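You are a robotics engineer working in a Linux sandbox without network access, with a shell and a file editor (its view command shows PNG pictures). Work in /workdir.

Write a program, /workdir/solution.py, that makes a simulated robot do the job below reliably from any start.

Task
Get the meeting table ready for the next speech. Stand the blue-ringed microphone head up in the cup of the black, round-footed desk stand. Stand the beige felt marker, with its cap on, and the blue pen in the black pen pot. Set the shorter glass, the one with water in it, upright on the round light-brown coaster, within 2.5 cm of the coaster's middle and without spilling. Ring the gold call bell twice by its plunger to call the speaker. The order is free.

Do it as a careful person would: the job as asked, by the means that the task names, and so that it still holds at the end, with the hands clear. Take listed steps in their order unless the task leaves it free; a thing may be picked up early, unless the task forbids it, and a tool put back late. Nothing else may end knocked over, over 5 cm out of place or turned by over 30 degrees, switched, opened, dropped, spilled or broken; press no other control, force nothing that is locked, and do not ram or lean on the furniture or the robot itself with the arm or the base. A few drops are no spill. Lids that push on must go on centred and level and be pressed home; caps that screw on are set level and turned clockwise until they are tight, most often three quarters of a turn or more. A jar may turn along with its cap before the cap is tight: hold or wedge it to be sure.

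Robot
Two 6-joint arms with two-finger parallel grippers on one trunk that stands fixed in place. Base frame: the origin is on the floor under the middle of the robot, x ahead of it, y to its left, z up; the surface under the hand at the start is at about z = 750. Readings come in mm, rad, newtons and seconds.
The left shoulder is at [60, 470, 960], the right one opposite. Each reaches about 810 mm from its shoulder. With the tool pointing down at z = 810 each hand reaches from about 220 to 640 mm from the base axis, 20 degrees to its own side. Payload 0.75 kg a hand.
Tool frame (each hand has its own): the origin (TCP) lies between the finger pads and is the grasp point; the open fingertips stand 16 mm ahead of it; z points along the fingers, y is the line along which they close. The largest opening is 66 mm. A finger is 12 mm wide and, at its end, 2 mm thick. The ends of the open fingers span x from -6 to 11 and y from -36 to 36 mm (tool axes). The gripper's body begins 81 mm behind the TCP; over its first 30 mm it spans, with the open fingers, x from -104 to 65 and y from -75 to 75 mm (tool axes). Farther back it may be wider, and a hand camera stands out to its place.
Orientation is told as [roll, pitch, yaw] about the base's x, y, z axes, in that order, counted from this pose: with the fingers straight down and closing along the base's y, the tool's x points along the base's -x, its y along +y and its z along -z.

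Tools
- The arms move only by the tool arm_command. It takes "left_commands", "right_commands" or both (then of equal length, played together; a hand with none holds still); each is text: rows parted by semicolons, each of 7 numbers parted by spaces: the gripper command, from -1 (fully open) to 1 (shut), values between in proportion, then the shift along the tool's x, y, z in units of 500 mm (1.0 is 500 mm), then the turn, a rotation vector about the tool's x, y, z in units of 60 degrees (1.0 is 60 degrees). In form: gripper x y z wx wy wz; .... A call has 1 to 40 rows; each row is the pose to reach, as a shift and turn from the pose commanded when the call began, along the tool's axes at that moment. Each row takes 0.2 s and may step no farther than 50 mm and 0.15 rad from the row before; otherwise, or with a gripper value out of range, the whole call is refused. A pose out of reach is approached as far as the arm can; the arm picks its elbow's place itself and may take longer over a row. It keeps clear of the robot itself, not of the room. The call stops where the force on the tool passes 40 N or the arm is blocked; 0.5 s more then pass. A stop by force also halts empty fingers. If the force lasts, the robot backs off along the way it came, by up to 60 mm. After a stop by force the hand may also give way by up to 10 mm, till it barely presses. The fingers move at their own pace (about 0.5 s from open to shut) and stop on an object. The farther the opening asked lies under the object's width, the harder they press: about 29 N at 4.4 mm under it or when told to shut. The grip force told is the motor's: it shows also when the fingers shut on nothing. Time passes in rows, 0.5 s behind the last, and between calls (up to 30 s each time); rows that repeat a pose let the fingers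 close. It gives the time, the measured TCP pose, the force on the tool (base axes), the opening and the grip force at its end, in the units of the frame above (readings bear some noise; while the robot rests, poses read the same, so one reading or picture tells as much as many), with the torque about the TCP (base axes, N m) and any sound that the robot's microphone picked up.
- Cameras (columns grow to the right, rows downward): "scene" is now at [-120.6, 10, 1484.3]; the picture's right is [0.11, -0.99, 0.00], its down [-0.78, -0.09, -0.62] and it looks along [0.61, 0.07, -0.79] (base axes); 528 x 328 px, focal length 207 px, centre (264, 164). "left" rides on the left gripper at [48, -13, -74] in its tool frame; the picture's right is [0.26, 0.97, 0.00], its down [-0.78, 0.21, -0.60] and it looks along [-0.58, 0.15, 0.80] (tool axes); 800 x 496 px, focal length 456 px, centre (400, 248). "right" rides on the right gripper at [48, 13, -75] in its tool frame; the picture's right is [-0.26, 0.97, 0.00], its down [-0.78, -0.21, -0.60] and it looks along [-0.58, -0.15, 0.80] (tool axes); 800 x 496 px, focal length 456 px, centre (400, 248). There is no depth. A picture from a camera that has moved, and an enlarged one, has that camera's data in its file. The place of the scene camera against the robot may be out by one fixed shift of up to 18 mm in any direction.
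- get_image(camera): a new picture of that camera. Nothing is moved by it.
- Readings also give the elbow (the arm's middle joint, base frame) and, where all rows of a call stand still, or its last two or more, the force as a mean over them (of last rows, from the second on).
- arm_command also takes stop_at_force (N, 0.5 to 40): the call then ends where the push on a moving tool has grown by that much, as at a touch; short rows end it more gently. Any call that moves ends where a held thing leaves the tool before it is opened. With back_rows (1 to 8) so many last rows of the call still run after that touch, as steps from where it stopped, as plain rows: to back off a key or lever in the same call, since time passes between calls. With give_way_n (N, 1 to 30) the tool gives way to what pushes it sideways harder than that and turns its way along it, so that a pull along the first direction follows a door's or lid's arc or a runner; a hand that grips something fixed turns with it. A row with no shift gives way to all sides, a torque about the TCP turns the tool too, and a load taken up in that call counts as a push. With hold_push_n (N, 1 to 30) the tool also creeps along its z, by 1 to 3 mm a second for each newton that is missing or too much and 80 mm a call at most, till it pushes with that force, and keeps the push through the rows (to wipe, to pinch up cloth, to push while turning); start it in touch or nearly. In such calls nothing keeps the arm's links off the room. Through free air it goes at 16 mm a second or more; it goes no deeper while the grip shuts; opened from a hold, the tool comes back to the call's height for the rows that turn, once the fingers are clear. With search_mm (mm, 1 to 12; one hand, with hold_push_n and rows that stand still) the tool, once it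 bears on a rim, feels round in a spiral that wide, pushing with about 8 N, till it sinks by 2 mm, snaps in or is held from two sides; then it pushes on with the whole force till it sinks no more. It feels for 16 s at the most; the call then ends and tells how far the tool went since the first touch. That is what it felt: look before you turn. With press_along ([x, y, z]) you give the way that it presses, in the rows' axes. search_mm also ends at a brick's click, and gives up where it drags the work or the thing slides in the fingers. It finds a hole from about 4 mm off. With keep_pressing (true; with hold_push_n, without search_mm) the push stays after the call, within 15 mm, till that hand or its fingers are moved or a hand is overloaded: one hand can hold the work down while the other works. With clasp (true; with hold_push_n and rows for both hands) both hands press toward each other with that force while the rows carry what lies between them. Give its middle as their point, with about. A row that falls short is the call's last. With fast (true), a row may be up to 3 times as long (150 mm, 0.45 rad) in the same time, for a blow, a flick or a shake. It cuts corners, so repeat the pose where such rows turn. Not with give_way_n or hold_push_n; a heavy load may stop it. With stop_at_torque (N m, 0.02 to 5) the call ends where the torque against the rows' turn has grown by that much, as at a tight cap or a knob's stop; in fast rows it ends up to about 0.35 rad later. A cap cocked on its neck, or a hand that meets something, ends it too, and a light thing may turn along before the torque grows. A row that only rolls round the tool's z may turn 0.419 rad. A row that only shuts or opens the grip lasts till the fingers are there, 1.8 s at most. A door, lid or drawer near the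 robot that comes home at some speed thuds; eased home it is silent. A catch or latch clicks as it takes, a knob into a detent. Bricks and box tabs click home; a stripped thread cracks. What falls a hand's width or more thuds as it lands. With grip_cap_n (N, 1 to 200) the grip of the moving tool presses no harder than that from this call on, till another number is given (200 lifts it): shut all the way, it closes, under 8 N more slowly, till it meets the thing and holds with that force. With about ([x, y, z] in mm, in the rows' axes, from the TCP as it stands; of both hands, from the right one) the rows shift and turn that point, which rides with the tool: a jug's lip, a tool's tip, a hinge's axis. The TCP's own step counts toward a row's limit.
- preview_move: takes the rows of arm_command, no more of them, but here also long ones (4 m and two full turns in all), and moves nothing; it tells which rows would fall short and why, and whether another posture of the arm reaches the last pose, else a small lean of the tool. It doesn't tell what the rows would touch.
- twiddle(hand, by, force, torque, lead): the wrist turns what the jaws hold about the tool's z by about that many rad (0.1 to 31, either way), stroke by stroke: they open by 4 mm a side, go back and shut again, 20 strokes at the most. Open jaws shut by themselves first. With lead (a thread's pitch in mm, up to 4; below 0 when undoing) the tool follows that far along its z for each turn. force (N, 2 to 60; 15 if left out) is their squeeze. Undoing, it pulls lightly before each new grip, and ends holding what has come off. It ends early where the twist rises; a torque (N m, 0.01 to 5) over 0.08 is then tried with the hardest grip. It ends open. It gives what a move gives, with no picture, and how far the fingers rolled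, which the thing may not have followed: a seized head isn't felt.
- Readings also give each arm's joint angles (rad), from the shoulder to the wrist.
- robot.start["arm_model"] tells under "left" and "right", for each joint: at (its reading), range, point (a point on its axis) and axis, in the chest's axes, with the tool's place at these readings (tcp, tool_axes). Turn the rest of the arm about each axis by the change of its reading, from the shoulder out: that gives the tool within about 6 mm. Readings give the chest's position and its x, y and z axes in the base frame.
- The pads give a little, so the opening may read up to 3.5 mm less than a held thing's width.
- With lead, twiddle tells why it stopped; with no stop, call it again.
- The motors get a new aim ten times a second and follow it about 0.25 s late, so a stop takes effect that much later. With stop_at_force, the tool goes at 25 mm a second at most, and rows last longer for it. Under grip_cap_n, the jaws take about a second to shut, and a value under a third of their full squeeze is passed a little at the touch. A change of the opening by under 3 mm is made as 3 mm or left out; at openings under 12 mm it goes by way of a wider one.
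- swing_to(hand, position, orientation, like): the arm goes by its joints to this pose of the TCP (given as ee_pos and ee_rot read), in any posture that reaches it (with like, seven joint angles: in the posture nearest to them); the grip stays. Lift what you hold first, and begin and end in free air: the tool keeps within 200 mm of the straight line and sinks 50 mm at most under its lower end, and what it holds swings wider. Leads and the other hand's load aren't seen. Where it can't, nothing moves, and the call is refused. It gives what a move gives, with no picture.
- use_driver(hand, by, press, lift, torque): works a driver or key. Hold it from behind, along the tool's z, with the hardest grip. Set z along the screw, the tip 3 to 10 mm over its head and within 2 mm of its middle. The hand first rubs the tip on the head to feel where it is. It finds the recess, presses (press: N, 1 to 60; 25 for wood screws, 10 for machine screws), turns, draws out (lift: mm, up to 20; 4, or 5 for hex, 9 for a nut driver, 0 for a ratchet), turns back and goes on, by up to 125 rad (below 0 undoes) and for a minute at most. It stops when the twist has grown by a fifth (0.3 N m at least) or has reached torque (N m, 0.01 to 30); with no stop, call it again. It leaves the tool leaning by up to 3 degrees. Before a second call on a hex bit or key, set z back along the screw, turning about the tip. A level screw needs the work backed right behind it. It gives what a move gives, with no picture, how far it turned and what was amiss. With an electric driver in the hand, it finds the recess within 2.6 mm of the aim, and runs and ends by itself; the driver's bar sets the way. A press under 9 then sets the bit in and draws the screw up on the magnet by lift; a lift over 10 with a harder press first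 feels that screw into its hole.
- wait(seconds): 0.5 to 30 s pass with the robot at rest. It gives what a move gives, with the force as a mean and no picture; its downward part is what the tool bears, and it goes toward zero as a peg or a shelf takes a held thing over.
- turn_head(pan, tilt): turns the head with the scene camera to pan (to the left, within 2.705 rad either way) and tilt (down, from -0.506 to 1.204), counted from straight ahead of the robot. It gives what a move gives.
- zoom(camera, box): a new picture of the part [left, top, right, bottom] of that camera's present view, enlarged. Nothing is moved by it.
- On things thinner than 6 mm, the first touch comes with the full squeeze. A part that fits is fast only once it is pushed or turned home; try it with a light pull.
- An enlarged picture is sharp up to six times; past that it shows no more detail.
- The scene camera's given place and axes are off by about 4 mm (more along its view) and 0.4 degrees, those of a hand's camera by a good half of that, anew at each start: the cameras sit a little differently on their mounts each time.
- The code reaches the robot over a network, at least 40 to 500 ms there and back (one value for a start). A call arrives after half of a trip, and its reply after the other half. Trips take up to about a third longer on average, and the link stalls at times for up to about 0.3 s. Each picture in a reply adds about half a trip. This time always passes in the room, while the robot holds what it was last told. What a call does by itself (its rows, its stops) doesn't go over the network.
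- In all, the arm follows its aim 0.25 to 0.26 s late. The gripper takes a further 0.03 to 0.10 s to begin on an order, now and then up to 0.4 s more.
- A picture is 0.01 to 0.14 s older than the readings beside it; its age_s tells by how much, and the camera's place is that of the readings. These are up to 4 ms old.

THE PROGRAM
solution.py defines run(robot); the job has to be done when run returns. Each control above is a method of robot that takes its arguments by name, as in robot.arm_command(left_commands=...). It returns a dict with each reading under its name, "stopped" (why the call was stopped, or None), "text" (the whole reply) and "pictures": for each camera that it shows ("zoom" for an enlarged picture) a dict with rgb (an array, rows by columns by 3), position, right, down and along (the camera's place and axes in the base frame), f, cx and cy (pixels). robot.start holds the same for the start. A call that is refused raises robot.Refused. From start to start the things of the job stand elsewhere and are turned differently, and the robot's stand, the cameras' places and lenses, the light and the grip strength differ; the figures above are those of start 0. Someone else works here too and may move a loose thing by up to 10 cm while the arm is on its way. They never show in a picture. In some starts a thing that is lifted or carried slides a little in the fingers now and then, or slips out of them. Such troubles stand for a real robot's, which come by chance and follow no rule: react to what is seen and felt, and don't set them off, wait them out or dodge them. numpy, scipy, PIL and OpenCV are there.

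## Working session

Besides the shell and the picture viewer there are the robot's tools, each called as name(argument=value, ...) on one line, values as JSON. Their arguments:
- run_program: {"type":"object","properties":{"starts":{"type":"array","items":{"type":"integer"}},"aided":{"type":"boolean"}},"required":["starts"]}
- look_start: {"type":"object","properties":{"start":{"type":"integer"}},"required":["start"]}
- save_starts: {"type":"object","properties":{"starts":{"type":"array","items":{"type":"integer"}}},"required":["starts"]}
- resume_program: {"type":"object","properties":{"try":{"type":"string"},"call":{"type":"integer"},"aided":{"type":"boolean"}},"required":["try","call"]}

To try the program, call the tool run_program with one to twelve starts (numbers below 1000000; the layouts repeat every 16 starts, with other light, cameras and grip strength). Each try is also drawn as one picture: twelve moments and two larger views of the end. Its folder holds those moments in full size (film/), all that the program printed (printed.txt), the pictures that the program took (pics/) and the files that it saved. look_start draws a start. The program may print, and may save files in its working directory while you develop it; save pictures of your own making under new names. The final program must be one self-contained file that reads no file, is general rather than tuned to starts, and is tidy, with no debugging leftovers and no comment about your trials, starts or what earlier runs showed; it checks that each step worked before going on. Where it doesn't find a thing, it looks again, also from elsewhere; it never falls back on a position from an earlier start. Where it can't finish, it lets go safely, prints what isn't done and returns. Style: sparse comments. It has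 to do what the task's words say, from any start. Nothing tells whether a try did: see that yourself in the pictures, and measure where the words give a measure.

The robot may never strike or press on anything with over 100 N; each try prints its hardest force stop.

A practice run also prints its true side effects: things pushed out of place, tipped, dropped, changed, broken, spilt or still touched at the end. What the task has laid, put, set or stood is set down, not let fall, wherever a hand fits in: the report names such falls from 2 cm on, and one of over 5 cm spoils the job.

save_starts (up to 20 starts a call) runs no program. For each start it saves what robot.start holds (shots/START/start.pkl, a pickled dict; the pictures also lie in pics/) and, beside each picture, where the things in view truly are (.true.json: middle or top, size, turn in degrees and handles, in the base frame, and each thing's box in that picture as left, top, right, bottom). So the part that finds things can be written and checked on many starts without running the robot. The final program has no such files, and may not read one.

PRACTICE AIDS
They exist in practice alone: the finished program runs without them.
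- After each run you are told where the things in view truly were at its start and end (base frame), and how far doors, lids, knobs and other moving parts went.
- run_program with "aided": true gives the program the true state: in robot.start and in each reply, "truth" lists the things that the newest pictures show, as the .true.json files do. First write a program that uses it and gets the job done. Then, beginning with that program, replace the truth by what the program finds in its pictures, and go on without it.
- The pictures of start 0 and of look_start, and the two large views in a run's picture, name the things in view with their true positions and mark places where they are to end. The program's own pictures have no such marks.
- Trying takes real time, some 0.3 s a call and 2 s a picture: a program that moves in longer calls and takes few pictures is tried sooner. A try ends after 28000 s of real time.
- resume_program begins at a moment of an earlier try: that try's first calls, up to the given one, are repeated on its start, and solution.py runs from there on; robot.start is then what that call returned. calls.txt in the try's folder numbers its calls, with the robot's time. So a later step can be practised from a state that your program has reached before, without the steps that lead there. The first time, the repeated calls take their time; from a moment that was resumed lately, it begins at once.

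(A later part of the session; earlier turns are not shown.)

```bash
cd /workdir; cat dev/p8_job.py
```

```text
# ----------------------------------------------------------------- the job

# Postures as x, y, z, azimuth, tilt, roll: out of the scene camera's way, and for calibrating.
PARK = {"left": (280, 400, 1080, 0, 0, 0), "right": (330, -470, 1080, 0, 0, 0)}
TOUR = {
    "left": [(490, -110, 980, -40, 50, 120), (320, 120, 1000, -10, 60, -130), (510, 180, 1000, 5, 5, 105),
             (420, -90, 970, -70, 60, -120), (470, 190, 950, -80, 60, 135), (350, 90, 940, -35, -15, -55)],
    "right": [(370, -310, 950, 75, 40, 85), (520, 10, 950, 55, 55, 130), (610, -160, 980, 80, 55, -120),
              (320, -160, 980, 35, -15, 35), (330, -160, 980, 15, 60, -135), (360, -310, 990, 5, 55, 120)],
}
SEARCH_AREA = np.array([260.0, -420.0]), np.array([770.0, 290.0])
STEPS = [BELL, PEN, MARKER, GLASS, MIC]
FOUND, EXPECTED = 0.28, 0.1
ATTEMPTS = 6


def posture(arm, x, y, z, *angles):
    return arm.told.solve(Pose(np.array([x, y, z], float), tool_axes(*np.array(angles) * DEG)), 1)


def box(spot, half):
    return spot + grid(*[(-h, h) for h in half])


class Job:
    def __init__(self, robot):
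        self.robot = robot
        self.arms = [Arm(robot, hand) for hand in SIDE]
        self.cameras = None
        self.things = {}
        self.brought = set()
        self.rings = 0
        self.way_out = {arm: [] for arm in self.arms}
        self.origin = self.bend = None

    def other(self, arm):
        return self.arms[arm is self.arms[0]]

    def around(self, but=None):
        return [thing for shape, thing in self.things.items() if shape is not but]

    def done(self, shape):
        if shape is BELL:
            return self.rings >= 2
        thing, home = self.things.get(shape), self.things.get(HOME[shape])
        return bool(thing and home and is_home(thing, home))

    # Moving about

    def passable(self, arm, stops):
        path = np.vstack([np.linspace(a, b, 20) for a, b in zip(stops, stops[1:])])
        points, radii = body(arm, path, arm.width, arm.held)
        other = self.other(arm)
        gaps = np.array([(points[..., 2] - radii).min(-1) - TRAVEL_HEIGHT, room(points, radii, self.around()) - 15,
                         apart(points, radii, *body(other, other.q, other.width, other.held)) - 30, inside(points)])
        return (np.all(gaps > np.minimum(gaps[:, [0, -1]].min(1, keepdims=True), 0) - 2)
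                and np.all((path > JOINT_LOW - 0.1) & (path < JOINT_HIGH + 0.1)))

    def way(self, arm, q, detours=0):
        """The stops of a clear swing to these joint angles, leaning the shoulder back where needed."""
        middle, ways = (arm.q + q) / 2, [[q]]
        for up in np.outer(np.arange(8, 49, 8) * DEG, [0, -1, 0, 0, 0, 0]):
            ways += [[middle + up, q], [arm.q + up, q + up, q]]
        shifts = np.random.default_rng(0).normal(size=(detours, 6))
        ways += [[middle + shift * [0.4, 0.35, 0.4, 0.7, 0.5, 1], q] for shift in sorted(shifts, key=norm)]
        return next((stops for stops in ways if self.passable(arm, [arm.q] + stops)), None)

    def travel(self, arm, q):
        stops = self.way(arm, q, detours=400)
        if not stops:
            raise Setback(f"the {arm.hand} arm has no clear way")
        for stop in stops:
            if np.abs(stop - arm.q).max() > 0.02:
                arm.swing(stop)

    def withdraw(self, arm):
        """Leaves by the way the hand came."""
        while self.way_out[arm]:
            with contextlib.suppress(Setback):
                arm.glide(self.way_out[arm].pop(), 15)

    def park(self):
        for arm in self.arms:
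            self.withdraw(arm)
        for arm in self.arms * 2:
            if not arm.held:
                with contextlib.suppress(Setback):
                    self.travel(arm, posture(arm, *PARK[arm.hand]))

    def watch(self, arm, spots, busy=(), shown=()):
        """Brings a free hand's camera to where it sees some spots from another side than the scene camera does."""
        other, middle, choices = self.other(arm), spots.mean(0), []
        points, radii = body(other, np.array([other.q, *busy]), OPEN, other.held)
        taken = points.reshape(-1, 3), np.tile(radii, len(points))
        blocking = body(other, other.q, other.width)
        screens = [thing for thing in self.around() if thing.shape not in shown]
        for distance, bend in itertools.product((220, 280, 340, 400), (1, -1)):
            poses, sights = watch_poses(middle, distance)
            q = arm.true.solve(poses, bend)
            alike = unit(sights[:, :2]) @ unit((middle - self.cameras.head.p)[:2])
            cost = (strain(arm, q) + (bend < 0) + distance / 100 + 3 * alike**2 + 8 * (sights[:, 2] + 0.55) ** 2
                    - 4 * self.cameras.shows(arm, poses, spots))
            choices += [(cost[i], q[i], poses[i]) for i in np.flatnonzero(np.isfinite(cost) & (sights[:, 2] < -0.25))]
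        if arm.opening < OPEN:
            arm.grip(OPEN)
        for _, q, pose in sorted(choices, key=lambda choice: choice[0])[:1500]:
            points, radii = body(arm, q, OPEN)
            rays = sight_lines(pose.point(CAMERA), spots[:2])
            if ((points[:, 2] - radii).min() > TRAVEL_HEIGHT and inside(points) > 0 and room(rays, 0, screens) > 8
                    and room(points, radii, self.around()) > 25 and apart(rays, 0, *blocking) > 14
                    and apart(points, radii, *taken) > 40 and self.way(arm, q)):
                self.travel(arm, q)
                arm.rest()
                return True
        return False

    # Looking

    def look(self, spot, arms, half=(90, 130, 50)):
        views = [self.cameras.hand(arm) for arm in arms]
        return views + [self.cameras.scene(box(spot, half))]

    def calibrate(self):
        for arm in self.arms:
            for stop in TOUR[arm.hand]:
                with contextlib.suppress(Setback):
                    self.travel(arm, posture(arm, *stop))
                    arm.rest()
                    self.cameras.hand(arm)
            self.park()
        note("calibrated", [self.cameras.calibrated(a) for a in self.arms], self.cameras.errors)  #D

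    def locate(self, shape, views):
        old, home = self.things.get(shape), self.things.get(HOME.get(shape))
        guesses = [(search(shape, views, *SEARCH_AREA), 0)]
        was_home = old and home and is_home(old, home)
        if old and not was_home:
            guesses.append((track(old, views), EXPECTED))
        if home and shape in self.brought:
            guesses.append((at_home(shape, home, views), EXPECTED * (1.6 if was_home else 0.5)))
        scores = [thing.score + bonus if thing else 0 for thing, bonus in guesses]
        note("locate", shape.name, [(t.base, round(t.score, 2)) for t, _ in guesses if t])  #D
        if max(scores) > FOUND:
            self.things[shape] = guesses[np.argmax(scores)][0]
        elif old and old.rated(views).seen > 0.5:
            del self.things[shape]

    def survey(self):
        self.park()
        views = [self.cameras.scene()]
        carried = [arm.held.shape for arm in self.arms if arm.held]
        for shape in SHAPES:
            if shape not in carried:
                self.locate(shape, views)
        keep("survey", views, self.around())  #D

    def look_around(self, shape):
        """Looks for a thing with the hands' cameras, over one part of the table after the other."""
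        spots = [(420, -100), (580, -100), (420, -280), (580, -280), (420, 120), (580, 120)]
        for (x, y), arm in itertools.product(spots, self.arms):
            if not arm.held and self.watch(arm, box([x, y, TABLE + 20.0], (60, 60, 20)), shown=SHAPES):
                self.locate(shape, [self.cameras.hand(arm)])
                self.park()
            if shape in self.things:
                return
        raise Setback(f"the {shape.name} was not found")

    def confirm(self, shape, views):
        """Makes sure that a thing, and what is in plain view beside it, is still where it was."""
        old = self.things[shape]
        middle = old.at(shape.length / 2)[:2]
        level = TABLE + COASTER.length * (shape is GLASS and old.base[2] > TABLE + 3)
        near, far = track(old, views, level), search(shape, views, middle - 120, middle + 120)
        note("confirm", shape.name, near.base - old.base, round(near.score, 2), round(near.seen, 2), far and (far.base - old.base, round(far.score, 2)))  #D
        keep("confirm " + shape.name, views, [near])  #D
        if near.seen > 0.25:
            if near.score + EXPECTED < max(FOUND - 0.03, far.score if far and far.gap(near) > 10 else 0):
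                raise Setback(f"the {shape.name} is not where it was")
            self.things[shape] = near
        for thing in self.around(but=shape):
            now = thing.rated(views[-1:])
            if now.seen > 0.85 and now.score < 0.3 * thing.score:
                raise Setback(f"the {thing.shape.name} is not where it was")

    def check_grip(self, arm):
        shape = arm.held.shape
        if not 0.45 < arm.width / (2 * shape.radius(-arm.held.base @ arm.held.axis)) < 1.35:
            arm.held = None
            arm.grip(OPENING[shape])
            raise Setback(f"the {shape.name} is not in the {arm.hand} hand")

    def sight_held(self, arm, views):
        self.check_grip(arm)
        thing, before = in_fingers(arm, views), arm.held.moved(arm.pose)
        before = before.rated(views)
        note("held", thing.shape.name, "moved", thing.base - before.base, np.degrees(angle(thing.axis, before.axis)), "scores", round(thing.score, 2), round(before.score, 2), round(thing.seen, 2))  #D
        keep("held " + thing.shape.name, views, [thing])  #D
        if thing.seen > 0.4 and thing.score > max(0.2, before.score):
            arm.held = thing.moved(arm.pose.inverse())

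    # Planning

    def onward(self, arm, held, start, bend, things):
        """The route by which a held thing is brought to its place."""
        home, shape = self.things[HOME[held.shape]], held.shape
        mouth = home.at(home.shape.length)
        if shape is GLASS:
            (stages, costs), bends, rays = carries(held, start, mouth), (bend,), None
        else:
            (stages, costs), bends = insertions(held, home), (1, -1)
            rays = sight_lines(self.cameras.head.p, [mouth, mouth + UP * 40])
        found = routes(arm, stages, OPENING[shape], things, costs, held, rays=rays, bends=bends)
        return found[0] if found else None

    def plan(self, shape, things):
        """The route to a thing that is best together with the way on from there, or None."""
        thing, best = self.things[shape], None
        stages, costs = approaches(thing)
        found = [route for arm in self.arms
                 for route in routes(arm, stages, OPENING[shape], things, costs, target=thing, keep=10)]
        for route in sorted(found, key=lambda route: route.cost):
            if best and route.cost + 0.5 > best.cost:
                break
            if shape is not BELL:
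                grip = route.poses[-1]
                onward = self.onward(route.arm, thing.moved(grip.inverse()), grip, np.sign(route.q[0, 4]), things)
                route.cost += onward.cost if onward else np.inf
            if route.cost < (best.cost if best else np.inf):
                best = route
        return best

    def choose(self, steps):
        """The next step: the pens go before the glass unless they are easier to take once it has moved."""
        known = all(shape in self.things for shape in (POT, GLASS, COASTER))
        pens = [shape for shape in steps if shape in (PEN, MARKER) and shape in self.things]
        if steps[0] is BELL or GLASS not in steps or not known:
            return steps[0]
        placed = Thing(GLASS, self.things[COASTER].at(COASTER.length), UP)
        urgency = {GLASS: -0.5}
        for shape in pens:
            things = self.around(but=shape)
            now = self.plan(shape, things)
            later = self.plan(shape, [placed if thing.shape is GLASS else thing for thing in things])
            urgency[shape] = (later.cost if later else 20) - now.cost if now else -np.inf
        note("urgency", {k.name: round(v, 1) for k, v in urgency.items()})  #D
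        return max(urgency, key=urgency.get)

    # Handling

    def approach(self, shape, route):
        """Brings the hand close to a thing, looking on the way; gives the pose that is left to reach."""
        arm = route.arm
        arm.grip(OPENING[shape])
        self.travel(arm, route.q[0])
        arm.rest()
        for stage in (1, 2):
            self.confirm(shape, self.look(self.things[shape].at(shape.length / 2), [arm]))
            poses = [batch[route.index] for batch in approaches(self.things[shape])[0]]
            self.way_out[arm] = poses[:stage]
            arm.reach(poses[1], within=2.5 if stage == 1 else 1.2)
        return poses[2]

    def ring(self, route):
        arm = route.arm
        touch = self.approach(BELL, route)
        while self.rings < 2:
            arm.reach(touch + UP * 8, within=1.8)
            before = self.rings
            arm.heard.clear()
            try:
                for depth in (10, 13, 16):
                    arm.glide(touch + UP * -depth, 6, free=False)
                    sunk = touch.p[2] - arm.pose.p[2]
                    note("press", depth, arm.pose.p - touch.p, arm.heard)  #D
                    if (arm.heard and sunk > 5.5) or sunk > 11:
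                        break
                arm.glide(touch + UP * 10)
            finally:
                self.rings += sum(sound.count("click") for sound in arm.heard)
            if self.rings == before:
                raise Setback("the bell did not ring")

    def pick(self, shape, route):
        arm = route.arm
        grip = self.approach(shape, route)
        arm.glide(grip.toward(arm.pose, 0.25), 8)
        arm.reach(grip, within=1.8, step=5)
        if shape is PEN:
            # So thin a thing is only gripped below its middle if the fingertips touch the table.
            arm.grip(2 * PEN.widest + 6)
            grip = rod_grasps(self.things[PEN], arm.opening, clearance=-2.0)[0][route.index]
            arm.glide(grip, 5, free=False)
        note("at grip", arm.pose.p - grip.p)  #D
        before = arm.pose
        arm.grip(0)
        note("gripped", arm.width, arm.pose.p - before.p)  #D
        self.origin, self.bend = (self.things.pop(shape), arm.pose), np.sign(arm.q[4])
        held = self.origin[0].moved(arm.pose.inverse())
        axis = unit(held.axis * [1, 0, 1])
        arm.held = Thing(shape, (held.base - held.axis * dot(held.base, held.axis)) * [1, 0, 1]
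                         + axis * dot(held.base, held.axis), axis)
        self.check_grip(arm)
        self.way_out[arm] = [aloft(arm.pose, OPEN)]
        arm.glide(arm.pose + UP * 32, 6)
        self.check_grip(arm)
        if shape is not GLASS:
            arm.glide(aloft(arm.pose, OPEN, arm.held), 12)
        self.way_out[arm] = []

    def lower(self, arm, goal, heights):
        """Steps down toward a pose; gives the height over it at which the hand was held up, or None."""
        for height in heights:
            before, target = arm.pose.p[2], goal + UP * height
            arm.glide(target, 6, free=False)
            asked, went = before - target.p[2], before - arm.pose.p[2]
            note("lower", round(height, 1), arm.pose.p - target.p, round(arm.width, 1))  #D
            if asked - went > 3.5 and went < 0.3 * asked or asked - went > 9:
                return arm.pose.p[2] - goal.p[2]
        return None

    def let_go(self, arm):
        shape, pose = arm.held.shape, arm.pose
        self.things[shape], arm.held = arm.held.moved(pose), None
        self.way_out[arm] = [aloft(pose.back(60), OPEN), pose.back(60)]
        with contextlib.suppress(Setback):
            arm.rest()
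        arm.grip(OPEN if shape in (GLASS, MIC) else arm.width + 16)
        arm.glide(pose.back(20), 5)
        self.withdraw(arm)

    def route_for(self, arm):
        route = self.onward(arm, arm.held, arm.pose, np.sign(arm.q[4]), self.around())
        if not route:
            raise Setback(f"there is no way to set the {arm.held.shape.name} in its place")
        note("route", route.index, round(route.cost, 2), np.degrees(route.q[-1]).round(), route.poses[2].p, route.poses[2].R[:, 2])  #D
        return route

    def set_down(self, arm, seated):
        arm.reach(seated + UP * 14, within=2.5, point=arm.held.base, step=6)
        self.lower(arm, seated, np.arange(7, -15, -3))

    def insert(self, arm, seated):
        """Lowers the held thing into the pot or cup; where it meets the rim, it is tried a little to each side."""
        home, foot = HOME[arm.held.shape], low_end(arm.held)[0]
        depth, slack = home.length - home.hollow[0], 1.3 if home is STAND else 3.0
        for shift in [np.zeros(3), *3 * slack * heading(np.array([0, 180, 60, 240, 120, 300]) * DEG)]:
            if shift.any():
                arm.glide(arm.pose + UP * 8)
            arm.reach(seated + (shift + UP * (depth + 5)), within=slack, point=foot)
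            if self.lower(arm, seated + shift, [depth - 4, depth - 11]) is None:
                break
            self.check_grip(arm)
        else:
            raise Setback(f"the {arm.held.shape.name} did not go in")
        stall = self.lower(arm, seated + shift / 2, [depth - 25, 30, 8, *np.arange(2, -19, -4)])
        if stall is not None and stall > 20:
            raise Setback(f"the {arm.held.shape.name} stuck on its way down")

    def place(self, arm):
        shape, helper = arm.held.shape, self.other(arm)
        home = HOME[shape]
        route = self.route_for(arm)
        if shape is GLASS:
            arm.glide(route.poses[0])
        else:
            self.travel(arm, route.q[0])
        self.way_out[arm] = [route.poses[0], route.poses[1]]
        arm.glide(route.poses[1])
        mouth = self.things[home].at(home.length)
        spots = mouth + np.outer([0, 40, 20, 70, 100, -20 * (shape is not GLASS)], UP)
        eye = helper if self.watch(helper, spots, route.q, [home, PEN, MARKER]) else arm
        for closer in (True, False) if shape is MIC else (False,):
            views = self.look(mouth + UP * 50, [eye], (60, 60, 130))
            self.sight_held(arm, views)
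            self.confirm(home, without(arm.held.moved(arm.pose), views))
            seated = seat(arm.held, arm.pose, self.things[home], route.index)
            if norm((seated.p - arm.pose.p)[:2]) > 25:
                raise Setback(f"the {shape.name} has turned in the fingers")
            if closer:
                arm.reach(seated + UP * (home.length - home.hollow[0] + 10), within=2.5)
        self.brought.add(shape)
        (self.set_down if shape is GLASS else self.insert)(arm, seated)
        self.check_grip(arm)
        self.let_go(arm)

    def put_back(self, arm):
        """Sets the held thing down where it was taken from."""
        (thing, pose), held = self.origin, arm.held
        R = turn_onto(pose.R @ held.axis, thing.axis) @ pose.R
        goal = Pose(thing.base - R @ held.base, R)
        above = aloft(goal, OPEN, held)
        self.withdraw(arm)
        if thing.shape is GLASS:
            arm.glide(aloft(arm.pose, OPEN, held))
            arm.glide(above)
        else:
            self.travel(arm, arm.true.solve(above, self.bend))
        self.lower(arm, goal, [60, 30, 12, 6, 2, -2, -6])
        self.let_go(arm)

    def attempt(self, shape, holder):
        if holder:
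            return self.place(holder)
        for needed in (shape, HOME.get(shape, shape)):
            if needed not in self.things:
                self.look_around(needed)
        route = self.plan(shape, self.around(but=shape))
        if not route:
            raise Setback(f"the {shape.name} cannot be reached")
        note("plan", shape.name, route.arm.hand, round(route.cost, 2), np.degrees(route.q[-1]).round(), route.poses[-1].R[:, 2])  #D
        if shape is BELL:
            return self.ring(route)
        self.pick(shape, route)
        self.place(route.arm)

    def holder(self):
        """The arm that still holds something, if any."""
        for arm in self.arms:
            if arm.held:
                with contextlib.suppress(Setback):
                    arm.rest()
                    self.check_grip(arm)
        return next((arm for arm in self.arms if arm.held), None)

    def work(self):
        self.park()
        self.cameras = Cameras(self.robot, self.arms)
        self.cameras.scene()
        self.calibrate()
        tries, stuck = dict.fromkeys(STEPS, 0), 0
        while True:
            holder = self.holder()
            self.survey()
            steps = [shape for shape in STEPS if not self.done(shape) and tries[shape] < ATTEMPTS]
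            stuck = stuck + 1 if holder else 0
            if stuck > 6 or not (steps or holder):
                return
            fewest = min((tries[step] // 2 for step in steps), default=0)
            shape = holder.held.shape if holder else self.choose([s for s in steps if tries[s] // 2 == fewest])
            tries[shape] += not holder
            try:
                if stuck > 3:
                    self.put_back(holder)
                else:
                    self.attempt(shape, holder)
            except Setback as setback:
                print(f"{shape.name}: {setback}")
                note("SETBACK", setback)  #D


def run(robot):
    begin(robot)  #D
    job = Job(robot)
    with contextlib.suppress(TimeoutError):  #D
        job.work()  #I
    job.park()
    left = [shape.name for shape in STEPS if not job.done(shape)]
    print("Not done: " + ", ".join(left) if left else "The table is ready.")
    end()  #D
```

```bash
cd /workdir; cat dev/p1_geom.py dev/p2_arm.py
```

```text
"""Gets the meeting table ready: bell, marker, pen, water glass and microphone.

Lengths are in mm and angles in rad, in the robot's base frame.
"""

import contextlib
import copy
import itertools
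from dataclasses import dataclass

import cv2
import numpy as np
from scipy import ndimage, optimize, spatial
from scipy.spatial.transform import Rotation

TABLE = 750.0
UP = np.array([0.0, 0.0, 1.0])
DEG = np.pi / 180


class Setback(Exception):
    """A step did not work out; it may be tried again."""


# ---------------------------------------------------------------- geometry


def norm(v):
    return np.linalg.norm(v, axis=-1)


def unit(v):
    v = np.asarray(v, float)
    return v / (norm(v)[..., None] + 1e-12)


def dot(a, b):
    return (a * b).sum(-1)


def angle(a, b):
    return np.arccos(np.clip(dot(unit(a), unit(b)), -1, 1))


def turn(v):
    return Rotation.from_rotvec(v).as_matrix()


def turn_vector(R):
    return Rotation.from_matrix(R).as_rotvec()


def turn_onto(a, b):
    return turn(unit(np.cross(a, b)) * angle(a, b))


def rot(axis, a):
    """Turns by the angles a about coordinate axis 0, 1 or 2."""
    i, j = (axis + 1) % 3, (axis + 2) % 3
    R = np.zeros(np.shape(a) + (3, 3))
    R[..., axis, axis] = 1
    R[..., i, i] = R[..., j, j] = np.cos(a)
    R[..., j, i] = np.sin(a)
    R[..., i, j] = -np.sin(a)
    return R


def heading(a):
    return np.stack([np.cos(a), np.sin(a), np.zeros_like(a)], -1)


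def across(axis):
    a = unit(np.cross(axis, [1.0, 0, 0] if abs(axis[0]) < 0.8 else [0, 1.0, 0]))
    return a, np.cross(axis, a)


@dataclass
class Pose:
    p: np.ndarray
    R: np.ndarray

    def __matmul__(self, other):
        return Pose(self.p + self.R @ other.p, self.R @ other.R)

    def __add__(self, shift):
        return Pose(self.p + shift, self.R)

    def __getitem__(self, index):
        return Pose(self.p[index], self.R[index])

    def inverse(self):
        return Pose(-self.R.T @ self.p, self.R.T)

    def apply(self, points):
        return np.asarray(points, float) @ np.swapaxes(self.R, -1, -2) + self.p[..., None, :]

    def point(self, local):
        return self.p + self.R @ np.asarray(local, float)

    def back(self, distance):
        return self + self.R[..., 2] * -distance

    def toward(self, other, share):
        part = turn(turn_vector(other.R @ np.swapaxes(self.R, -1, -2)) * share)
        return Pose(self.p + (other.p - self.p) * share, part @ self.R)

    def nudged(self, d):
        return Pose(self.p + d[:3], turn(d[3:]) @ self.R)


# -------------------------------------------------------------------- arms

SIDE = {"left": -1, "right": 1}
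TOOL_DOWN = np.diag([-1.0, 1.0, -1.0])
JOINT_LOW = np.array([-3.054, -1.815, 0.035, -3.054, -1.833, -3.054]) + 0.11
JOINT_HIGH = np.array([3.054, 1.222, 3.107, 3.054, 2.199, 3.054]) - 0.11
OPEN = 66.0

# How far each joint trails its command as it rises and as it falls,
# unloaded and for each N m that it bears.
LAG = np.array([[-0.14, -0.30, -0.10, -0.15, -0.22, -0.25], [0.14, 0.70, -0.15, 0.15, 0.22, 0.2]]) * DEG
LAG_PER_LOAD = np.array([[0, 0.10, 0.04, 0.7, 0.3, 0.3], [0, 0.28, 0.30, 0.9, 0.5, 0.5]]) * DEG

# Likely errors of an arm: joint readings, place and tilt of its foot, link lengths, camera mount.
ARM_ERRORS = np.r_[np.repeat([1.2, 3], 3) * DEG, 7, 5, 3, 0.5 * DEG, 0.5 * DEG, 1.0, 1.0, np.repeat([3, 0.4 * DEG], 3)]


def tool_axes(azimuth, tilt, roll=0.0):
    """Fingers pointing down, then tilted up toward the azimuth and rolled."""
    return rot(2, azimuth) @ rot(1, -np.asarray(tilt)) @ TOOL_DOWN @ rot(2, roll)


@dataclass
class Links:
    shoulder: np.ndarray
    elbow: np.ndarray
    wrist: np.ndarray
    tool: Pose
    axes: list

    def torques(self, payload):
        pivots = [self.shoulder] * 2 + [self.elbow] + [self.wrist] * 3
        masses = [(1, 0.8, (self.shoulder + self.elbow) / 2), (2, 0.6, (self.elbow + self.wrist) / 2),
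                  (5, 0.8, self.wrist + self.tool.R @ [-10, 0, 70]), (5, payload, self.tool.p)]
        return np.stack([sum(9.8e-3 * kg * dot(np.cross(UP, at - pivots[j]), self.axes[j])
                             for last, kg, at in masses if j <= last) for j in range(6)], -1)


class Build:
    """An arm's kinematics, for one set of joint readings or for many at once."""

    def __init__(self, side, errors=ARM_ERRORS * 0):
        self.side, self.offset, self.mount = side, errors[:6], errors[13:]
        self.foot = Pose([60, -470 * side, 960] + errors[6:9], turn([*errors[9:11], 0]))
        self.upper, self.fore, self.hand = np.array([59.5, 0, 300 + errors[11]]), 300 + errors[12], 199.7

    def links(self, q):
        q, side = q + self.offset, self.side
        waist = self.foot.R @ rot(2, side * q[..., 0])
        fore = waist @ rot(1, q[..., 1] + q[..., 2])
        rolled = fore @ rot(2, side * q[..., 3])
        R = rolled @ rot(1, q[..., 4]) @ rot(2, side * q[..., 5])
        elbow = self.foot.p + waist @ rot(1, q[..., 1]) @ self.upper
        wrist = elbow + fore[..., 2] * self.fore
        axes = [side * waist[..., 2], waist[..., 1], waist[..., 1],
                side * fore[..., 2], rolled[..., 1], side * R[..., 2]]
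        return Links(np.broadcast_to(self.foot.p, wrist.shape), elbow, wrist,
                     Pose(wrist + R[..., 2] * self.hand, R), axes)

    def tool(self, q):
        return self.links(q).tool

    def solve(self, pose, bend):
        """Joint readings for tool poses, the wrist bent one way (+1) or the other; NaN out of reach."""
        w = (pose.p - self.hand * pose.R[..., 2] - self.foot.p) @ self.foot.R
        upper, crook, side = norm(self.upper), np.arctan2(self.upper[0], self.upper[2]), self.side
        waist = np.arctan2(w[..., 1], w[..., 0])
        elbow = np.arccos(np.clip((dot(w, w) - upper**2 - self.fore**2) / (2 * upper * self.fore), -1, 1))
        lean = np.arctan2(norm(w[..., :2]), w[..., 2])
        lean = lean - np.arctan2(self.fore * np.sin(elbow), upper + self.fore * np.cos(elbow))
        M = np.swapaxes(self.foot.R @ rot(2, waist) @ rot(1, lean + elbow), -1, -2) @ pose.R
        q = np.stack([side * waist, lean - crook, elbow + crook,
                      side * np.arctan2(bend * M[..., 1, 2], bend * M[..., 0, 2]),
                      bend * np.arccos(np.clip(M[..., 2, 2], -1, 1)),
                      side * np.arctan2(bend * M[..., 2, 1], -bend * M[..., 2, 0])], -1)
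        return np.where(norm(w)[..., None] < upper + self.fore, q - self.offset, np.nan)


class Arm:
    """One arm, steered by joint angles so that each joint's friction can be allowed for."""

    def __init__(self, robot, hand):
        self.robot, self.hand, self.side = robot, hand, SIDE[hand]
        self.told = self.true = Build(self.side)
        self.bias = np.zeros((2, 6))
        self.held = None
        self.opening = OPEN
        self.heard = []
        self.take(robot.start)
        self.command = self.q

    def take(self, reply):
        self.q = np.delete(np.array(reply[self.hand + "_joint angles"], float), 2)
        R = Rotation.from_euler("xyz", reply[self.hand + "_ee_rot"]).as_matrix() @ TOOL_DOWN
        finer = self.told.solve(Pose(np.array(reply[self.hand + "_ee_pos"], float), R), 1)[:3]
        if np.all(np.abs(finer - self.q[:3]) < 0.003):
            self.q[:3] = finer
        self.width = float(reply[self.hand + "_width"])
        self.heard += [line[6:].strip() for line in reply["text"].split("\n") if line.startswith("heard:")]

    @property
    def pose(self):
        return self.true.tool(self.q)

    def aim(self, q, way):
        """The command that brings the joints to these readings, moving this way (-1 to 1)."""
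        load = self.told.links(q).torques(self.held.shape.mass if self.held else 0.0)
        rising, falling = LAG + LAG_PER_LOAD * load + self.bias
        return q - (rising + falling) / 2 - way * (rising - falling) / 2

    def learn(self, q, way):
        for row, moved in zip(self.bias, (way > 0, way < 0)):
            row += moved * np.clip(self.q - q, -0.008, 0.008) * [0.3, 0.5, 0.35, 0.2, 0.2, 0.2]
        self.bias[:] = np.clip(self.bias, -0.015, 0.015)

    def play(self, commands):
        """Sends joint commands as rows of tool poses."""
        steps = []
        for a, b in zip([self.command] + commands[:-1], commands):
            one, other = self.told.tool(a), self.told.tool(b)
            n = int(max(norm(other.p - one.p) / 45, norm(turn_vector(other.R @ one.R.T)) / 0.13)) + 1
            steps += list(np.linspace(a, b, n + 1)[1:])
        for first in range(0, len(steps), 40):
            origin, rows = self.told.tool(self.command).inverse(), []
            for q in steps[first:first + 40]:
                step = origin @ self.told.tool(q)
                row = [1 - 2 * self.opening / OPEN, *step.p / 500, *turn_vector(step.R) / (60 * DEG)]
                rows.append(" ".join(f"{v:.6f}" for v in row))
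            try:
                reply = self.robot.arm_command(**{self.hand + "_commands": ";".join(rows)})
            except self.robot.Refused as refusal:
                raise Setback(f"a move of the {self.hand} arm was refused: {refusal}") from None
            self.take(reply)
            self.command = q
            self.check(reply)

    def send(self, command):
        pose = self.told.tool(command)
        reply = self.robot.swing_to(
            hand=self.hand, position=pose.p.tolist(), like=np.insert(command, 2, 0.0).tolist(),
            orientation=Rotation.from_matrix(pose.R @ TOOL_DOWN).as_euler("xyz").tolist())
        self.take(reply)
        self.command = command
        return reply

    def check(self, reply):
        """After a stop the command is not known, so it is set to where the arm is."""
        if reply["stopped"]:
            self.command = self.q
            with contextlib.suppress(self.robot.Refused):
                self.send(self.aim(self.q, 0))
            raise Setback(f"the {self.hand} arm was {reply['stopped'][:120]}")

    def swing(self, q, splits=4):
        """Goes by the joints; a swing that is long or refused is made in two parts."""
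        if np.abs(q - self.q).max() < (1.0 if self.held else 2.4):
            way = np.sign(q - self.q) * (np.abs(q - self.q) > 0.05)
            with contextlib.suppress(self.robot.Refused):
                self.check(self.send(self.aim(q, way)))
                return self.learn(q, way)
        if not splits:
            raise Setback(f"the {self.hand} arm cannot swing there")
        stops = [self.q + (q - self.q) * share for share in (0.5, 0.35, 0.65)]
        self.swing(next((stop for stop in stops if abs(stop[4]) > 10 * DEG), stops[0]), splits - 1)
        self.swing(q, splits - 1)

    def rest(self):
        """Takes the strain off the joints, so that they do not creep."""
        self.play([self.aim(self.q, 0)])

    def grip(self, opening):
        self.opening = float(np.clip(opening, 0, OPEN))
        self.play([self.command] * 3)
        return self.width

    def commands(self, path):
        """Commands along a path, each joint's friction taken up before it has to turn."""
        way, commands = np.zeros(6), []
        for a, b in zip(path, path[1:]):
            new = np.where(np.abs(b - a) > 0.02 * DEG, np.sign(b - a), way)
            if np.any(new[:3] != way[:3]):
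                commands.append(self.aim(a, np.where(new == way, way, 0.8 * new)))
            way = new
            commands.append(self.aim(b, way))
        return commands, way

    def line(self, goal, step, start=None):
        """Joint angles along the straight way to a tool pose, slowing toward its end."""
        start = self.q if start is None else start
        here = self.true.tool(start)
        n = int(max(norm(goal.p - here.p), 250 * norm(turn_vector(goal.R @ here.R.T))) / step) + 1
        shares = np.r_[np.arange(1, n), n - 0.35, n] / n
        path = np.array([start] + [self.true.solve(here.toward(goal, s), np.sign(start[4])) for s in shares])
        if not np.all(np.abs(np.diff(path, axis=0)) < 0.6):
            raise Setback(f"the {self.hand} arm cannot go that way")
        return path

    def glide(self, goal, step=10.0, free=True):
        """Moves in a straight line; if it may touch something (not free), the push stays on."""
        path = self.line(goal, step)
        commands, way = self.commands(path)
        self.play(commands + commands[-1:] * 2 + [self.aim(path[-1], 0)] * free)
        if free:
            self.learn(path[-1], way * ((path[-1] - path[0]) * way > 0.4 * DEG))

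    def reach(self, goal, within=1.0, point=(0, 0, 0), step=10.0):
        """Goes straight to a pose, then corrects till the tool's given point is where it should be."""
        self.glide(goal, step)
        for _ in range(4):
            here = self.pose
            miss = goal.point(point) - here.point(point)
            askew = norm(turn_vector(goal.R @ here.R.T)) > 1.2 * DEG
            if norm(miss) < within and not askew:
                break
            self.glide(goal if askew else here + miss, step)
```

```bash
cd /workdir; cat dev/p3_cam.py dev/p4_body.py dev/p5_shape.py
```

```text
# ----------------------------------------------------------------- cameras

HEAD_TURN = {"pan": -0.08, "tilt": 0.86}
WORK_AREA = np.array([[x, y, z] for x, z in ((215, TABLE), (790, TABLE)) for y in (-430, 290)], float)
MAP = np.stack(np.meshgrid(np.arange(200.0, 880), np.arange(-500.0, 350), [TABLE], indexing="ij"), -1)[:, :, 0]


def blur(image, sigma):
    return cv2.GaussianBlur(image, (0, 0), sigma)


def grow(mask, pixels):
    return cv2.dilate(mask.astype(np.uint8), cv2.getStructuringElement(cv2.MORPH_ELLIPSE, (2 * pixels + 1,) * 2)) > 0


class View:
    """A picture, the pinhole camera that took it, and which of its pixels show the room."""

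    def __init__(self, picture):
        self.rgb = np.ascontiguousarray(picture["rgb"])
        axes = np.array([picture["right"], picture["down"], picture["along"]]).T
        self.pose = Pose(np.array(picture["position"], float), Rotation.from_matrix(axes).as_matrix())
        self.f = float(picture["f"])
        self.centre = np.array([picture["cx"], picture["cy"]]) - 0.5
        self.free = np.ones(self.rgb.shape[:2], np.uint8)
        self.layers = {}

    def at(self, pose):
        view = copy.copy(self)
        view.pose = pose
        return view

    def depth(self, points):
        return (points - self.pose.p) @ self.pose.R[:, 2]

    def project(self, points):
        c = (points - self.pose.p) @ self.pose.R
        uv = self.f * c[..., :2] / np.maximum(c[..., 2:], 1.0) + self.centre
        return np.where(c[..., 2:] > 1.0, uv, -1e4)

    def on_level(self, uv, z):
        rays = (np.asarray(uv, float) - self.centre) / self.f @ self.pose.R[:, :2].T + self.pose.R[:, 2]
        return self.pose.p + rays * (z - self.pose.p[2]) / rays[..., 2:]

    def flat(self):
        """The picture as a map of the table, and where that is valid."""
        uv = self.project(MAP).astype(np.float32)
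        rgb = cv2.remap(self.rgb, uv, None, cv2.INTER_LINEAR, borderMode=cv2.BORDER_REPLICATE)
        return rgb, cv2.remap(self.free, uv, None, cv2.INTER_NEAREST) > 0

    def hide(self, points, margin):
        """Blanks out a convex body."""
        points = points[self.depth(points) > 8]
        if len(points) > 2:
            ring = heading(np.arange(8) * np.pi / 4) @ self.pose.R.T * margin
            uv = np.clip(self.project(points[:, None] + ring), -8000, 8000).reshape(-1, 2)
            cv2.fillConvexPoly(self.free, cv2.convexHull(uv.round().astype(np.int32)), 0)


def stitch(robot, whole, corners, focal):
    """One enlarged scene picture of the region around these points, joined from tiles."""
    size = np.array(whole.rgb.shape[1::-1])
    scale = min(6.0, focal / whole.f)
    tile = size / scale
    uv = whole.project(corners) + 0.5
    middle, span = (uv.max(0) + uv.min(0)) / 2, np.clip(np.ptp(uv, axis=0), tile, size)
    low = np.clip(middle - span / 2, 0, size - span)
    view = copy.copy(whole)
    view.f, view.centre, view.layers = whole.f * scale, (whole.centre + 0.5 - low) * scale - 0.5, {}
    shape = tuple(int(v) for v in (span * scale).round())
    total, weight = np.zeros(shape[::-1] + (3,), np.float32), np.zeros(shape[::-1], np.float32)
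    ramps = [np.minimum(np.minimum(np.arange(n), np.arange(n)[::-1]) + 0.1, 16) for n in size[::-1]]
    feather = np.outer(*ramps).astype(np.float32)
    counts = np.ceil((span - tile) / (tile - 20 / scale) - 1e-6).astype(int) + 1
    for u, v in itertools.product(*[np.linspace(a, a + s - t, n) for a, s, t, n in zip(low, span, tile, counts)]):
        box = [float(x) for x in (u, v, u + tile[0], v + tile[1])]
        part = View(robot.zoom(camera="scene", box=box)["pictures"]["zoom"])
        k = view.f / part.f
        M = np.c_[k * np.eye(2), view.centre - k * part.centre]
        rgb = cv2.warpAffine(part.rgb.astype(np.float32), M, shape, flags=cv2.INTER_CUBIC,
                             borderMode=cv2.BORDER_REPLICATE)
        w = cv2.warpAffine(cv2.resize(feather, part.rgb.shape[1::-1]), M, shape)
        shared = (w > 1) & (weight > 1) & (rgb.max(-1) < 240)
        if shared.sum() > 200:
            rgb *= (total[shared] / weight[shared][:, None]).mean(0) / (rgb[shared].mean(0) + 1e-3)
        total += rgb * w[..., None]
        weight += w
    view.rgb = np.clip(total / (weight[..., None] + 1e-9), 0, 255).astype(np.uint8)
    view.free = (weight > 0).astype(np.uint8)
    return view


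def grain(rgb, valid):
    """The fine pattern of the table top, without the outlines of what lies on it."""
    f = rgb.astype(np.float32) / 255
    level = np.log(0.6 * f[..., 2] + 0.4 * f[..., 1] + 0.06)
    smooth = blur(level, 1.0)
    steep = np.hypot(cv2.Sobel(smooth, -1, 1, 0), cv2.Sobel(smooth, -1, 0, 1)) / 8 > 0.055
    valid = valid & ~grow(steep | (blur(f[..., 1], 1.5) > 0.96), 2)
    w = valid.astype(np.float32)

    def mean(image, sigma):
        return blur(image * w, sigma) / (blur(w, sigma) + 1e-6)

    band = mean(level, 1.0) - mean(level, 3.5)
    return band / (np.sqrt(mean(band * band, 4)) + 3e-3) * w, valid


def peak(scores):
    _, best, _, (j, i) = cv2.minMaxLoc(scores)
    if not (0 < i < scores.shape[0] - 1 and 0 < j < scores.shape[1] - 1):
        return 0.0, np.zeros(2)
    before, after = np.array([scores[i - 1, j], scores[i, j - 1]]), np.array([scores[i + 1, j], scores[i, j + 1]])
    return best, [i, j] + (after - before) / (2 * (2 * best - before - after) + 1e-9)


def match(view, pattern, search):
    """Points of the table's map and the pixels at which a hand picture shows them, or None."""
    nudge = np.zeros(6)
    for reach, half, stride in ((search, 18, 18), (7, 14, 16), (3, 12, 14)):
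        moved = view.at(view.pose.nudged(nudge))
        rgb, valid = moved.flat()
        seen, valid = grain(rgb, valid & (norm(MAP - moved.pose.p) ** 2 < 1100 * (moved.pose.p[2] - TABLE)))
        padded, there, here = np.pad(pattern, reach), [], []
        for i, j in itertools.product(*[range(half, n - half, stride) for n in pattern.shape]):
            patch = np.s_[i - half:i + half, j - half:j + half]
            if valid[patch].mean() > 0.7:
                window = padded[i - half:i + half + 2 * reach, j - half:j + half + 2 * reach]
                score, at = peak(cv2.matchTemplate(window, seen[patch], cv2.TM_CCORR_NORMED))
                if score > (0.3 if reach > 7 else 0.4):
                    there.append(MAP[i, j] + [*(at - reach), 0])
                    here.append(MAP[i, j])
        if len(here) < 10:
            return None
        there, here = np.array(there), np.array(here)
        if reach > 7:
            _, agree = cv2.estimateAffine2D(here[:, :2].copy(), there[:, :2].copy(), method=cv2.RANSAC,
                                            ransacReprojThreshold=4, maxIters=5000)
            there, here = there[agree[:, 0] > 0], here[agree[:, 0] > 0]
        pixels = moved.project(here)

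        def misses(d):
            return (view.at(view.pose.nudged(d)).on_level(pixels, TABLE) - there)[:, :2]

        nudge = optimize.least_squares(lambda d: np.r_[misses(d).ravel() / 0.3, d[:3] / 30, d[3:] / 0.1], nudge,
                                       loss="soft_l1" if reach > 7 else "cauchy", x_scale=[1] * 3 + [0.003] * 3).x
    good = np.flatnonzero(norm(misses(nudge)) < 0.9)
    if len(good) < max(20, len(pixels) / 2):
        return None
    good = good[::len(good) // 100 + 1]
    return there[good], pixels[good]


class Cameras:
    """Takes pictures, and keeps cameras and arms calibrated on the table's grain as all of them see it."""

    def __init__(self, robot, arms):
        self.robot, self.arms = robot, arms
        robot.turn_head(**HEAD_TURN)
        robot.wait(seconds=0.5)
        self.whole = View(robot.get_image(camera="scene")["pictures"]["scene"])
        self.head = self.whole.pose
        self.errors = np.zeros(6 + len(ARM_ERRORS) * len(arms))
        self.pattern = None
        self.sightings = []
        self.lenses = {}

    def scene(self, corners=WORK_AREA, focal=1250):
        view = stitch(self.robot, self.whole.at(self.head), corners, focal)
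        for arm in self.arms:
            hide_arm(view, arm)
        if self.pattern is None:
            self.pattern = grain(*view.flat())[0]
        return view

    def hand(self, arm):
        view = View(self.robot.get_image(camera=arm.hand)["pictures"][arm.hand])
        q, on_tool = arm.q, arm.told.tool(arm.q).inverse() @ view.pose

        def place():
            return arm.true.tool(q) @ on_tool.nudged(arm.true.mount)

        if arm not in self.lenses:
            lens = self.lenses[arm] = view.at(on_tool)
            lens.free = view.free.copy()
            for finger in fingers(OPEN):
                lens.hide(finger, 4)
        view.pose = place()
        for other in self.arms:
            hide_arm(view, other, own=other is arm)
        found = match(view, self.pattern, 60 if self.calibrated(arm) < 4 else 20)
        if found:
            lens = view.at(view.pose)
            lens.rgb = lens.free = lens.layers = None
            self.sightings.append((arm, place, lens, found[1], self.whole.project(found[0])))
            self.adjust()
            view.pose = place()
        return view

    def shows(self, arm, poses, points):
        """For each tool pose, the share of the points that the open hand's camera has in view."""
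        lens = self.lenses[arm]
        pixels = lens.project((points - poses.p[:, None]) @ poses.R).astype(np.float32)
        return cv2.remap(lens.free, pixels, None, cv2.INTER_NEAREST).mean(1)

    def calibrated(self, arm):
        return sum(sighting[0] is arm for sighting in self.sightings)

    def adjust(self):
        def misses(x):
            self.head = self.whole.pose.nudged(x[:6] * np.repeat([10, 0.4 * DEG], 3))
            for arm, errors in zip(self.arms, x[6:].reshape(len(self.arms), -1)):
                arm.true = Build(arm.side, errors * ARM_ERRORS)
            scene, rows = self.whole.at(self.head), [x / 3]
            for _, place, lens, pixels, scene_pixels in self.sightings:
                gap = lens.at(place()).on_level(pixels, TABLE) - scene.on_level(scene_pixels, TABLE)
                rows.append(gap[:, :2].ravel() / 1.5)
            return np.concatenate(rows)

        self.errors = optimize.least_squares(misses, self.errors, loss="soft_l1", max_nfev=6).x
        misses(self.errors)


# --------------------------------------------------------- the robot's body


def loft(sections, spacing):
    """Points on a bar whose sections are given as (z, least x, most x, least y, most y)."""
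    points = []
    for a, b in zip(np.array(sections[:-1], float), np.array(sections[1:], float)):
        for z, x0, x1, y0, y1 in np.linspace(a, b, int(abs(a[0] - b[0]) / spacing) + 2):
            xs, ys = (np.linspace(lo, hi, int(abs(hi - lo) / spacing) + 2) for lo, hi in ((x0, x1), (y0, y1)))
            points += [(x, y, z) for x in xs for y in ys if x in (x0, x1) or y in (y0, y1)]
    return np.unique(np.round(points, 1), axis=0)


FINGER = loft([(15, -3, 8, 0, 2), (0, -8, 11, 1.5, 8), (-58, -29, 29, 7, 27), (-82, -22, 22, 7, 27)], 11)
PALM = [loft([(-81, -38, 28, -76, 76), (-108, -38, 28, -76, 76)], 20),
        loft([(-73, 30, 65, -25, 25), (-100, 30, 65, -25, 25)], 20),
        loft([(-98, -106, -38, -24, 24), (-148, -118, -38, -24, 24)], 26),
        loft([(-108, -32, 32, -36, 36), (-225, -32, 32, -36, 36)], 34)]
LINK = 40.0


def fingers(opening):
    return [(FINGER + [0, opening / 2, 0]) * [1, s, 1] for s in (1, -1)]


def hide_arm(view, arm, own=False):
    links = arm.true.links(arm.q)
    for part in fingers(arm.width) + ([] if own else PALM):
        view.hide(links.tool.apply(part), 2.5 if own else 5)
    if not own:
        for a, b in ((links.shoulder, links.elbow), (links.elbow, links.wrist)):
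            view.hide(np.linspace(a, b, 5), LINK + 5)


# -------------------------------------------------------------- the things

FAR = 90


@dataclass(eq=False)
class Shape:
    """A solid of revolution, described along its axis from the end at 0."""

    name: str
    profile: list  # (place on the axis, radius) of the outside
    sides: list  # stretches of the profile whose outline shows
    rings: list  # circles that show as edges: (place, radius, how)
    colours: list  # (from, to, colour)
    lies: tuple = None  # when lying: height of the axis at 0, and its rise
    mass: float = 0.0
    spacing: float = 5.0
    hollow: tuple = (0, 0)  # floor and radius of its inside

    def __post_init__(self):
        self.length = max(s for s, _ in self.profile)
        self.widest = max(r for _, r in self.profile)
        marks = []
        for a, b in self.sides:
            for s in np.linspace(a, b, int((b - a) / self.spacing) + 2):
                marks += [(s, self.radius(s), self.slope(s), side, 0, 0) for side in (-1, 1)]
        for s, r, how in self.rings:
            n = max(10, int(2 * np.pi * r / self.spacing))
            face = {"band": 0, "top": 1, "bottom": -1, "whole": 2}[how]
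            marks += [(s, r, self.slope(s) * (face == 0), 0, a, face) for a in np.arange(n) * 2 * np.pi / n]
        self.marks = tuple(np.array(marks, np.float32).T)
        s, r = np.meshgrid(np.arange(-FAR, self.length + FAR), np.arange(self.widest + FAR), indexing="ij")
        solid = (s >= 0) & (s <= self.length) & (r <= self.radius(s)) & ((s <= self.hollow[0]) | (r >= self.hollow[1]))
        self.distances = ndimage.distance_transform_edt(~solid)

    def radius(self, s):
        return np.interp(s, *zip(*self.profile))

    def slope(self, s):
        return (self.radius(s + 0.5) - self.radius(s - 0.5)) / 1.0


def ball(middle, radius, first, last):
    return [(middle - radius * np.cos(a), radius * np.sin(a)) for a in np.linspace(first, last, 9) * DEG]


MIC = Shape("microphone", [(0, 16.2), (37, 16.5), (177.5, 19.4), (185.5, 19.6)] + ball(206.5, 25.3, 52, 180),
            sides=[(3, 183), (193, 222)],
            rings=[(0, 16, "bottom"), (37, 16.5, "band"), (177.5, 19.5, "band"), (185.5, 19.6, "band")],
            colours=[(10, 110, "dark"), (180, 183, "blue")], lies=(13.2, 0.052), mass=0.25)
MARKER = Shape("marker", [(0, 8), (40, 8.3), (40.1, 8.1), (134, 8.0), (138, 6.4), (140, 3.5)],
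               sides=[(3, 135)], rings=[(0, 7.8, "bottom"), (40, 8.2, "band"), (138.5, 6, "top")],
               colours=[(6, 35, "dark"), (45, 133, "pale")], lies=(8.4, 0.0), mass=0.02)
PEN = Shape("pen", [(0, 0.5), (19, 4), (50.5, 4.9), (50.6, 5.2), (130, 5.2), (135, 2.6), (135.1, 1.7), (142, 1.7)],
            sides=[(4, 130)], rings=[(50.5, 5, "band"), (84, 5.2, "band"), (133, 3.8, "top")],
            colours=[(23, 47, "dark"), (53, 130, "blue")], lies=(5.2, 0.0), mass=0.01)
STAND = Shape("desk stand", [(0, 62), (6.5, 62), (19, 24.2), (95, 23.6)], sides=[(24, 92)],
              rings=[(0, 61.5, "band"), (6.5, 61.5, "top"), (20, 24.2, "band"), (95, 23.6, "top"), (95, 19.5, "top")],
              colours=[(9, 90, "dark")], spacing=6, hollow=(20, 19.5))
POT = Shape("pen pot", [(0, 40), (98, 40)], sides=[(10, 90)],
            rings=[(0, 40, "band"), (8, 39.5, "whole"), (98, 38, "whole"), (91, 40, "band"), (97, 40, "whole")],
            colours=[(8, 90, "dark")], spacing=6, hollow=(4, 37))
GLASS = Shape("water glass", [(0, 28.5), (120, 31.5)], sides=[(8, 116)],
              rings=[(120, 31, "whole"), (120, 31.1, "whole"), (74, 28.5, "whole"), (2, 28, "band")],
              colours=[], mass=0.35)
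COASTER = Shape("coaster", [(0, 50), (6, 50)], sides=[], rings=[(5.5, 49.7, "top"), (0, 49.7, "band")],
                colours=[(6, 6, "cork")])
BELL = Shape("bell", [(0, 43), (8, 43), (13, 37), (21, 36), (29, 32.5), (37, 25), (43, 15), (46, 3), (58, 3),
                      (58.1, 7), (61, 7)], sides=[(14, 38)],
             rings=[(0, 42.5, "band"), (14, 37, "band"), (60, 7, "top")], colours=[(18, 40, "gold")], spacing=4)
SHAPES = [POT, STAND, COASTER, BELL, GLASS, MIC, MARKER, PEN]
HOME = {MARKER: POT, PEN: POT, GLASS: COASTER, MIC: STAND}


def outline(shape, base, axis, view):
    """For each pose: pixels on the shape's edges, the edges' directions, and which of them face the camera."""
    s, r, slope, side, around, face = shape.marks
    B = ((base - view.pose.p) @ view.pose.R).astype(np.float32)[:, None]
    A = (axis @ view.pose.R).astype(np.float32)[:, None]
    height = -dot(B, A)
    U = -B - height[..., None] * A
    away = norm(U) + 1e-6
    U /= away[..., None]
    V = np.cross(A, U)
    limb = (r + slope * (height - s)) / away
    cos = np.where(side != 0, np.clip(limb, -1, 1), np.cos(around))
    sin = np.where(side != 0, side * np.sqrt(1 - cos * cos), np.sin(around))
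    shows = np.where(side != 0, np.abs(limb) < 0.97, (cos > limb) | (face * (height - s) > 0) | (face == 2))
    radial = cos[..., None] * U + sin[..., None] * V
    point = B + s[:, None] * A + r[:, None] * radial
    tangent = np.where(side[:, None] != 0, A + slope[:, None] * radial, cos[..., None] * V - sin[..., None] * U)
    xy = point[..., :2] / np.maximum(point[..., 2:], 1)
    pixels = (view.f * xy + view.centre).astype(np.float32)
    return pixels, tangent[..., :2] - xy * tangent[..., 2:], shows & (point[..., 2] > 1)
```

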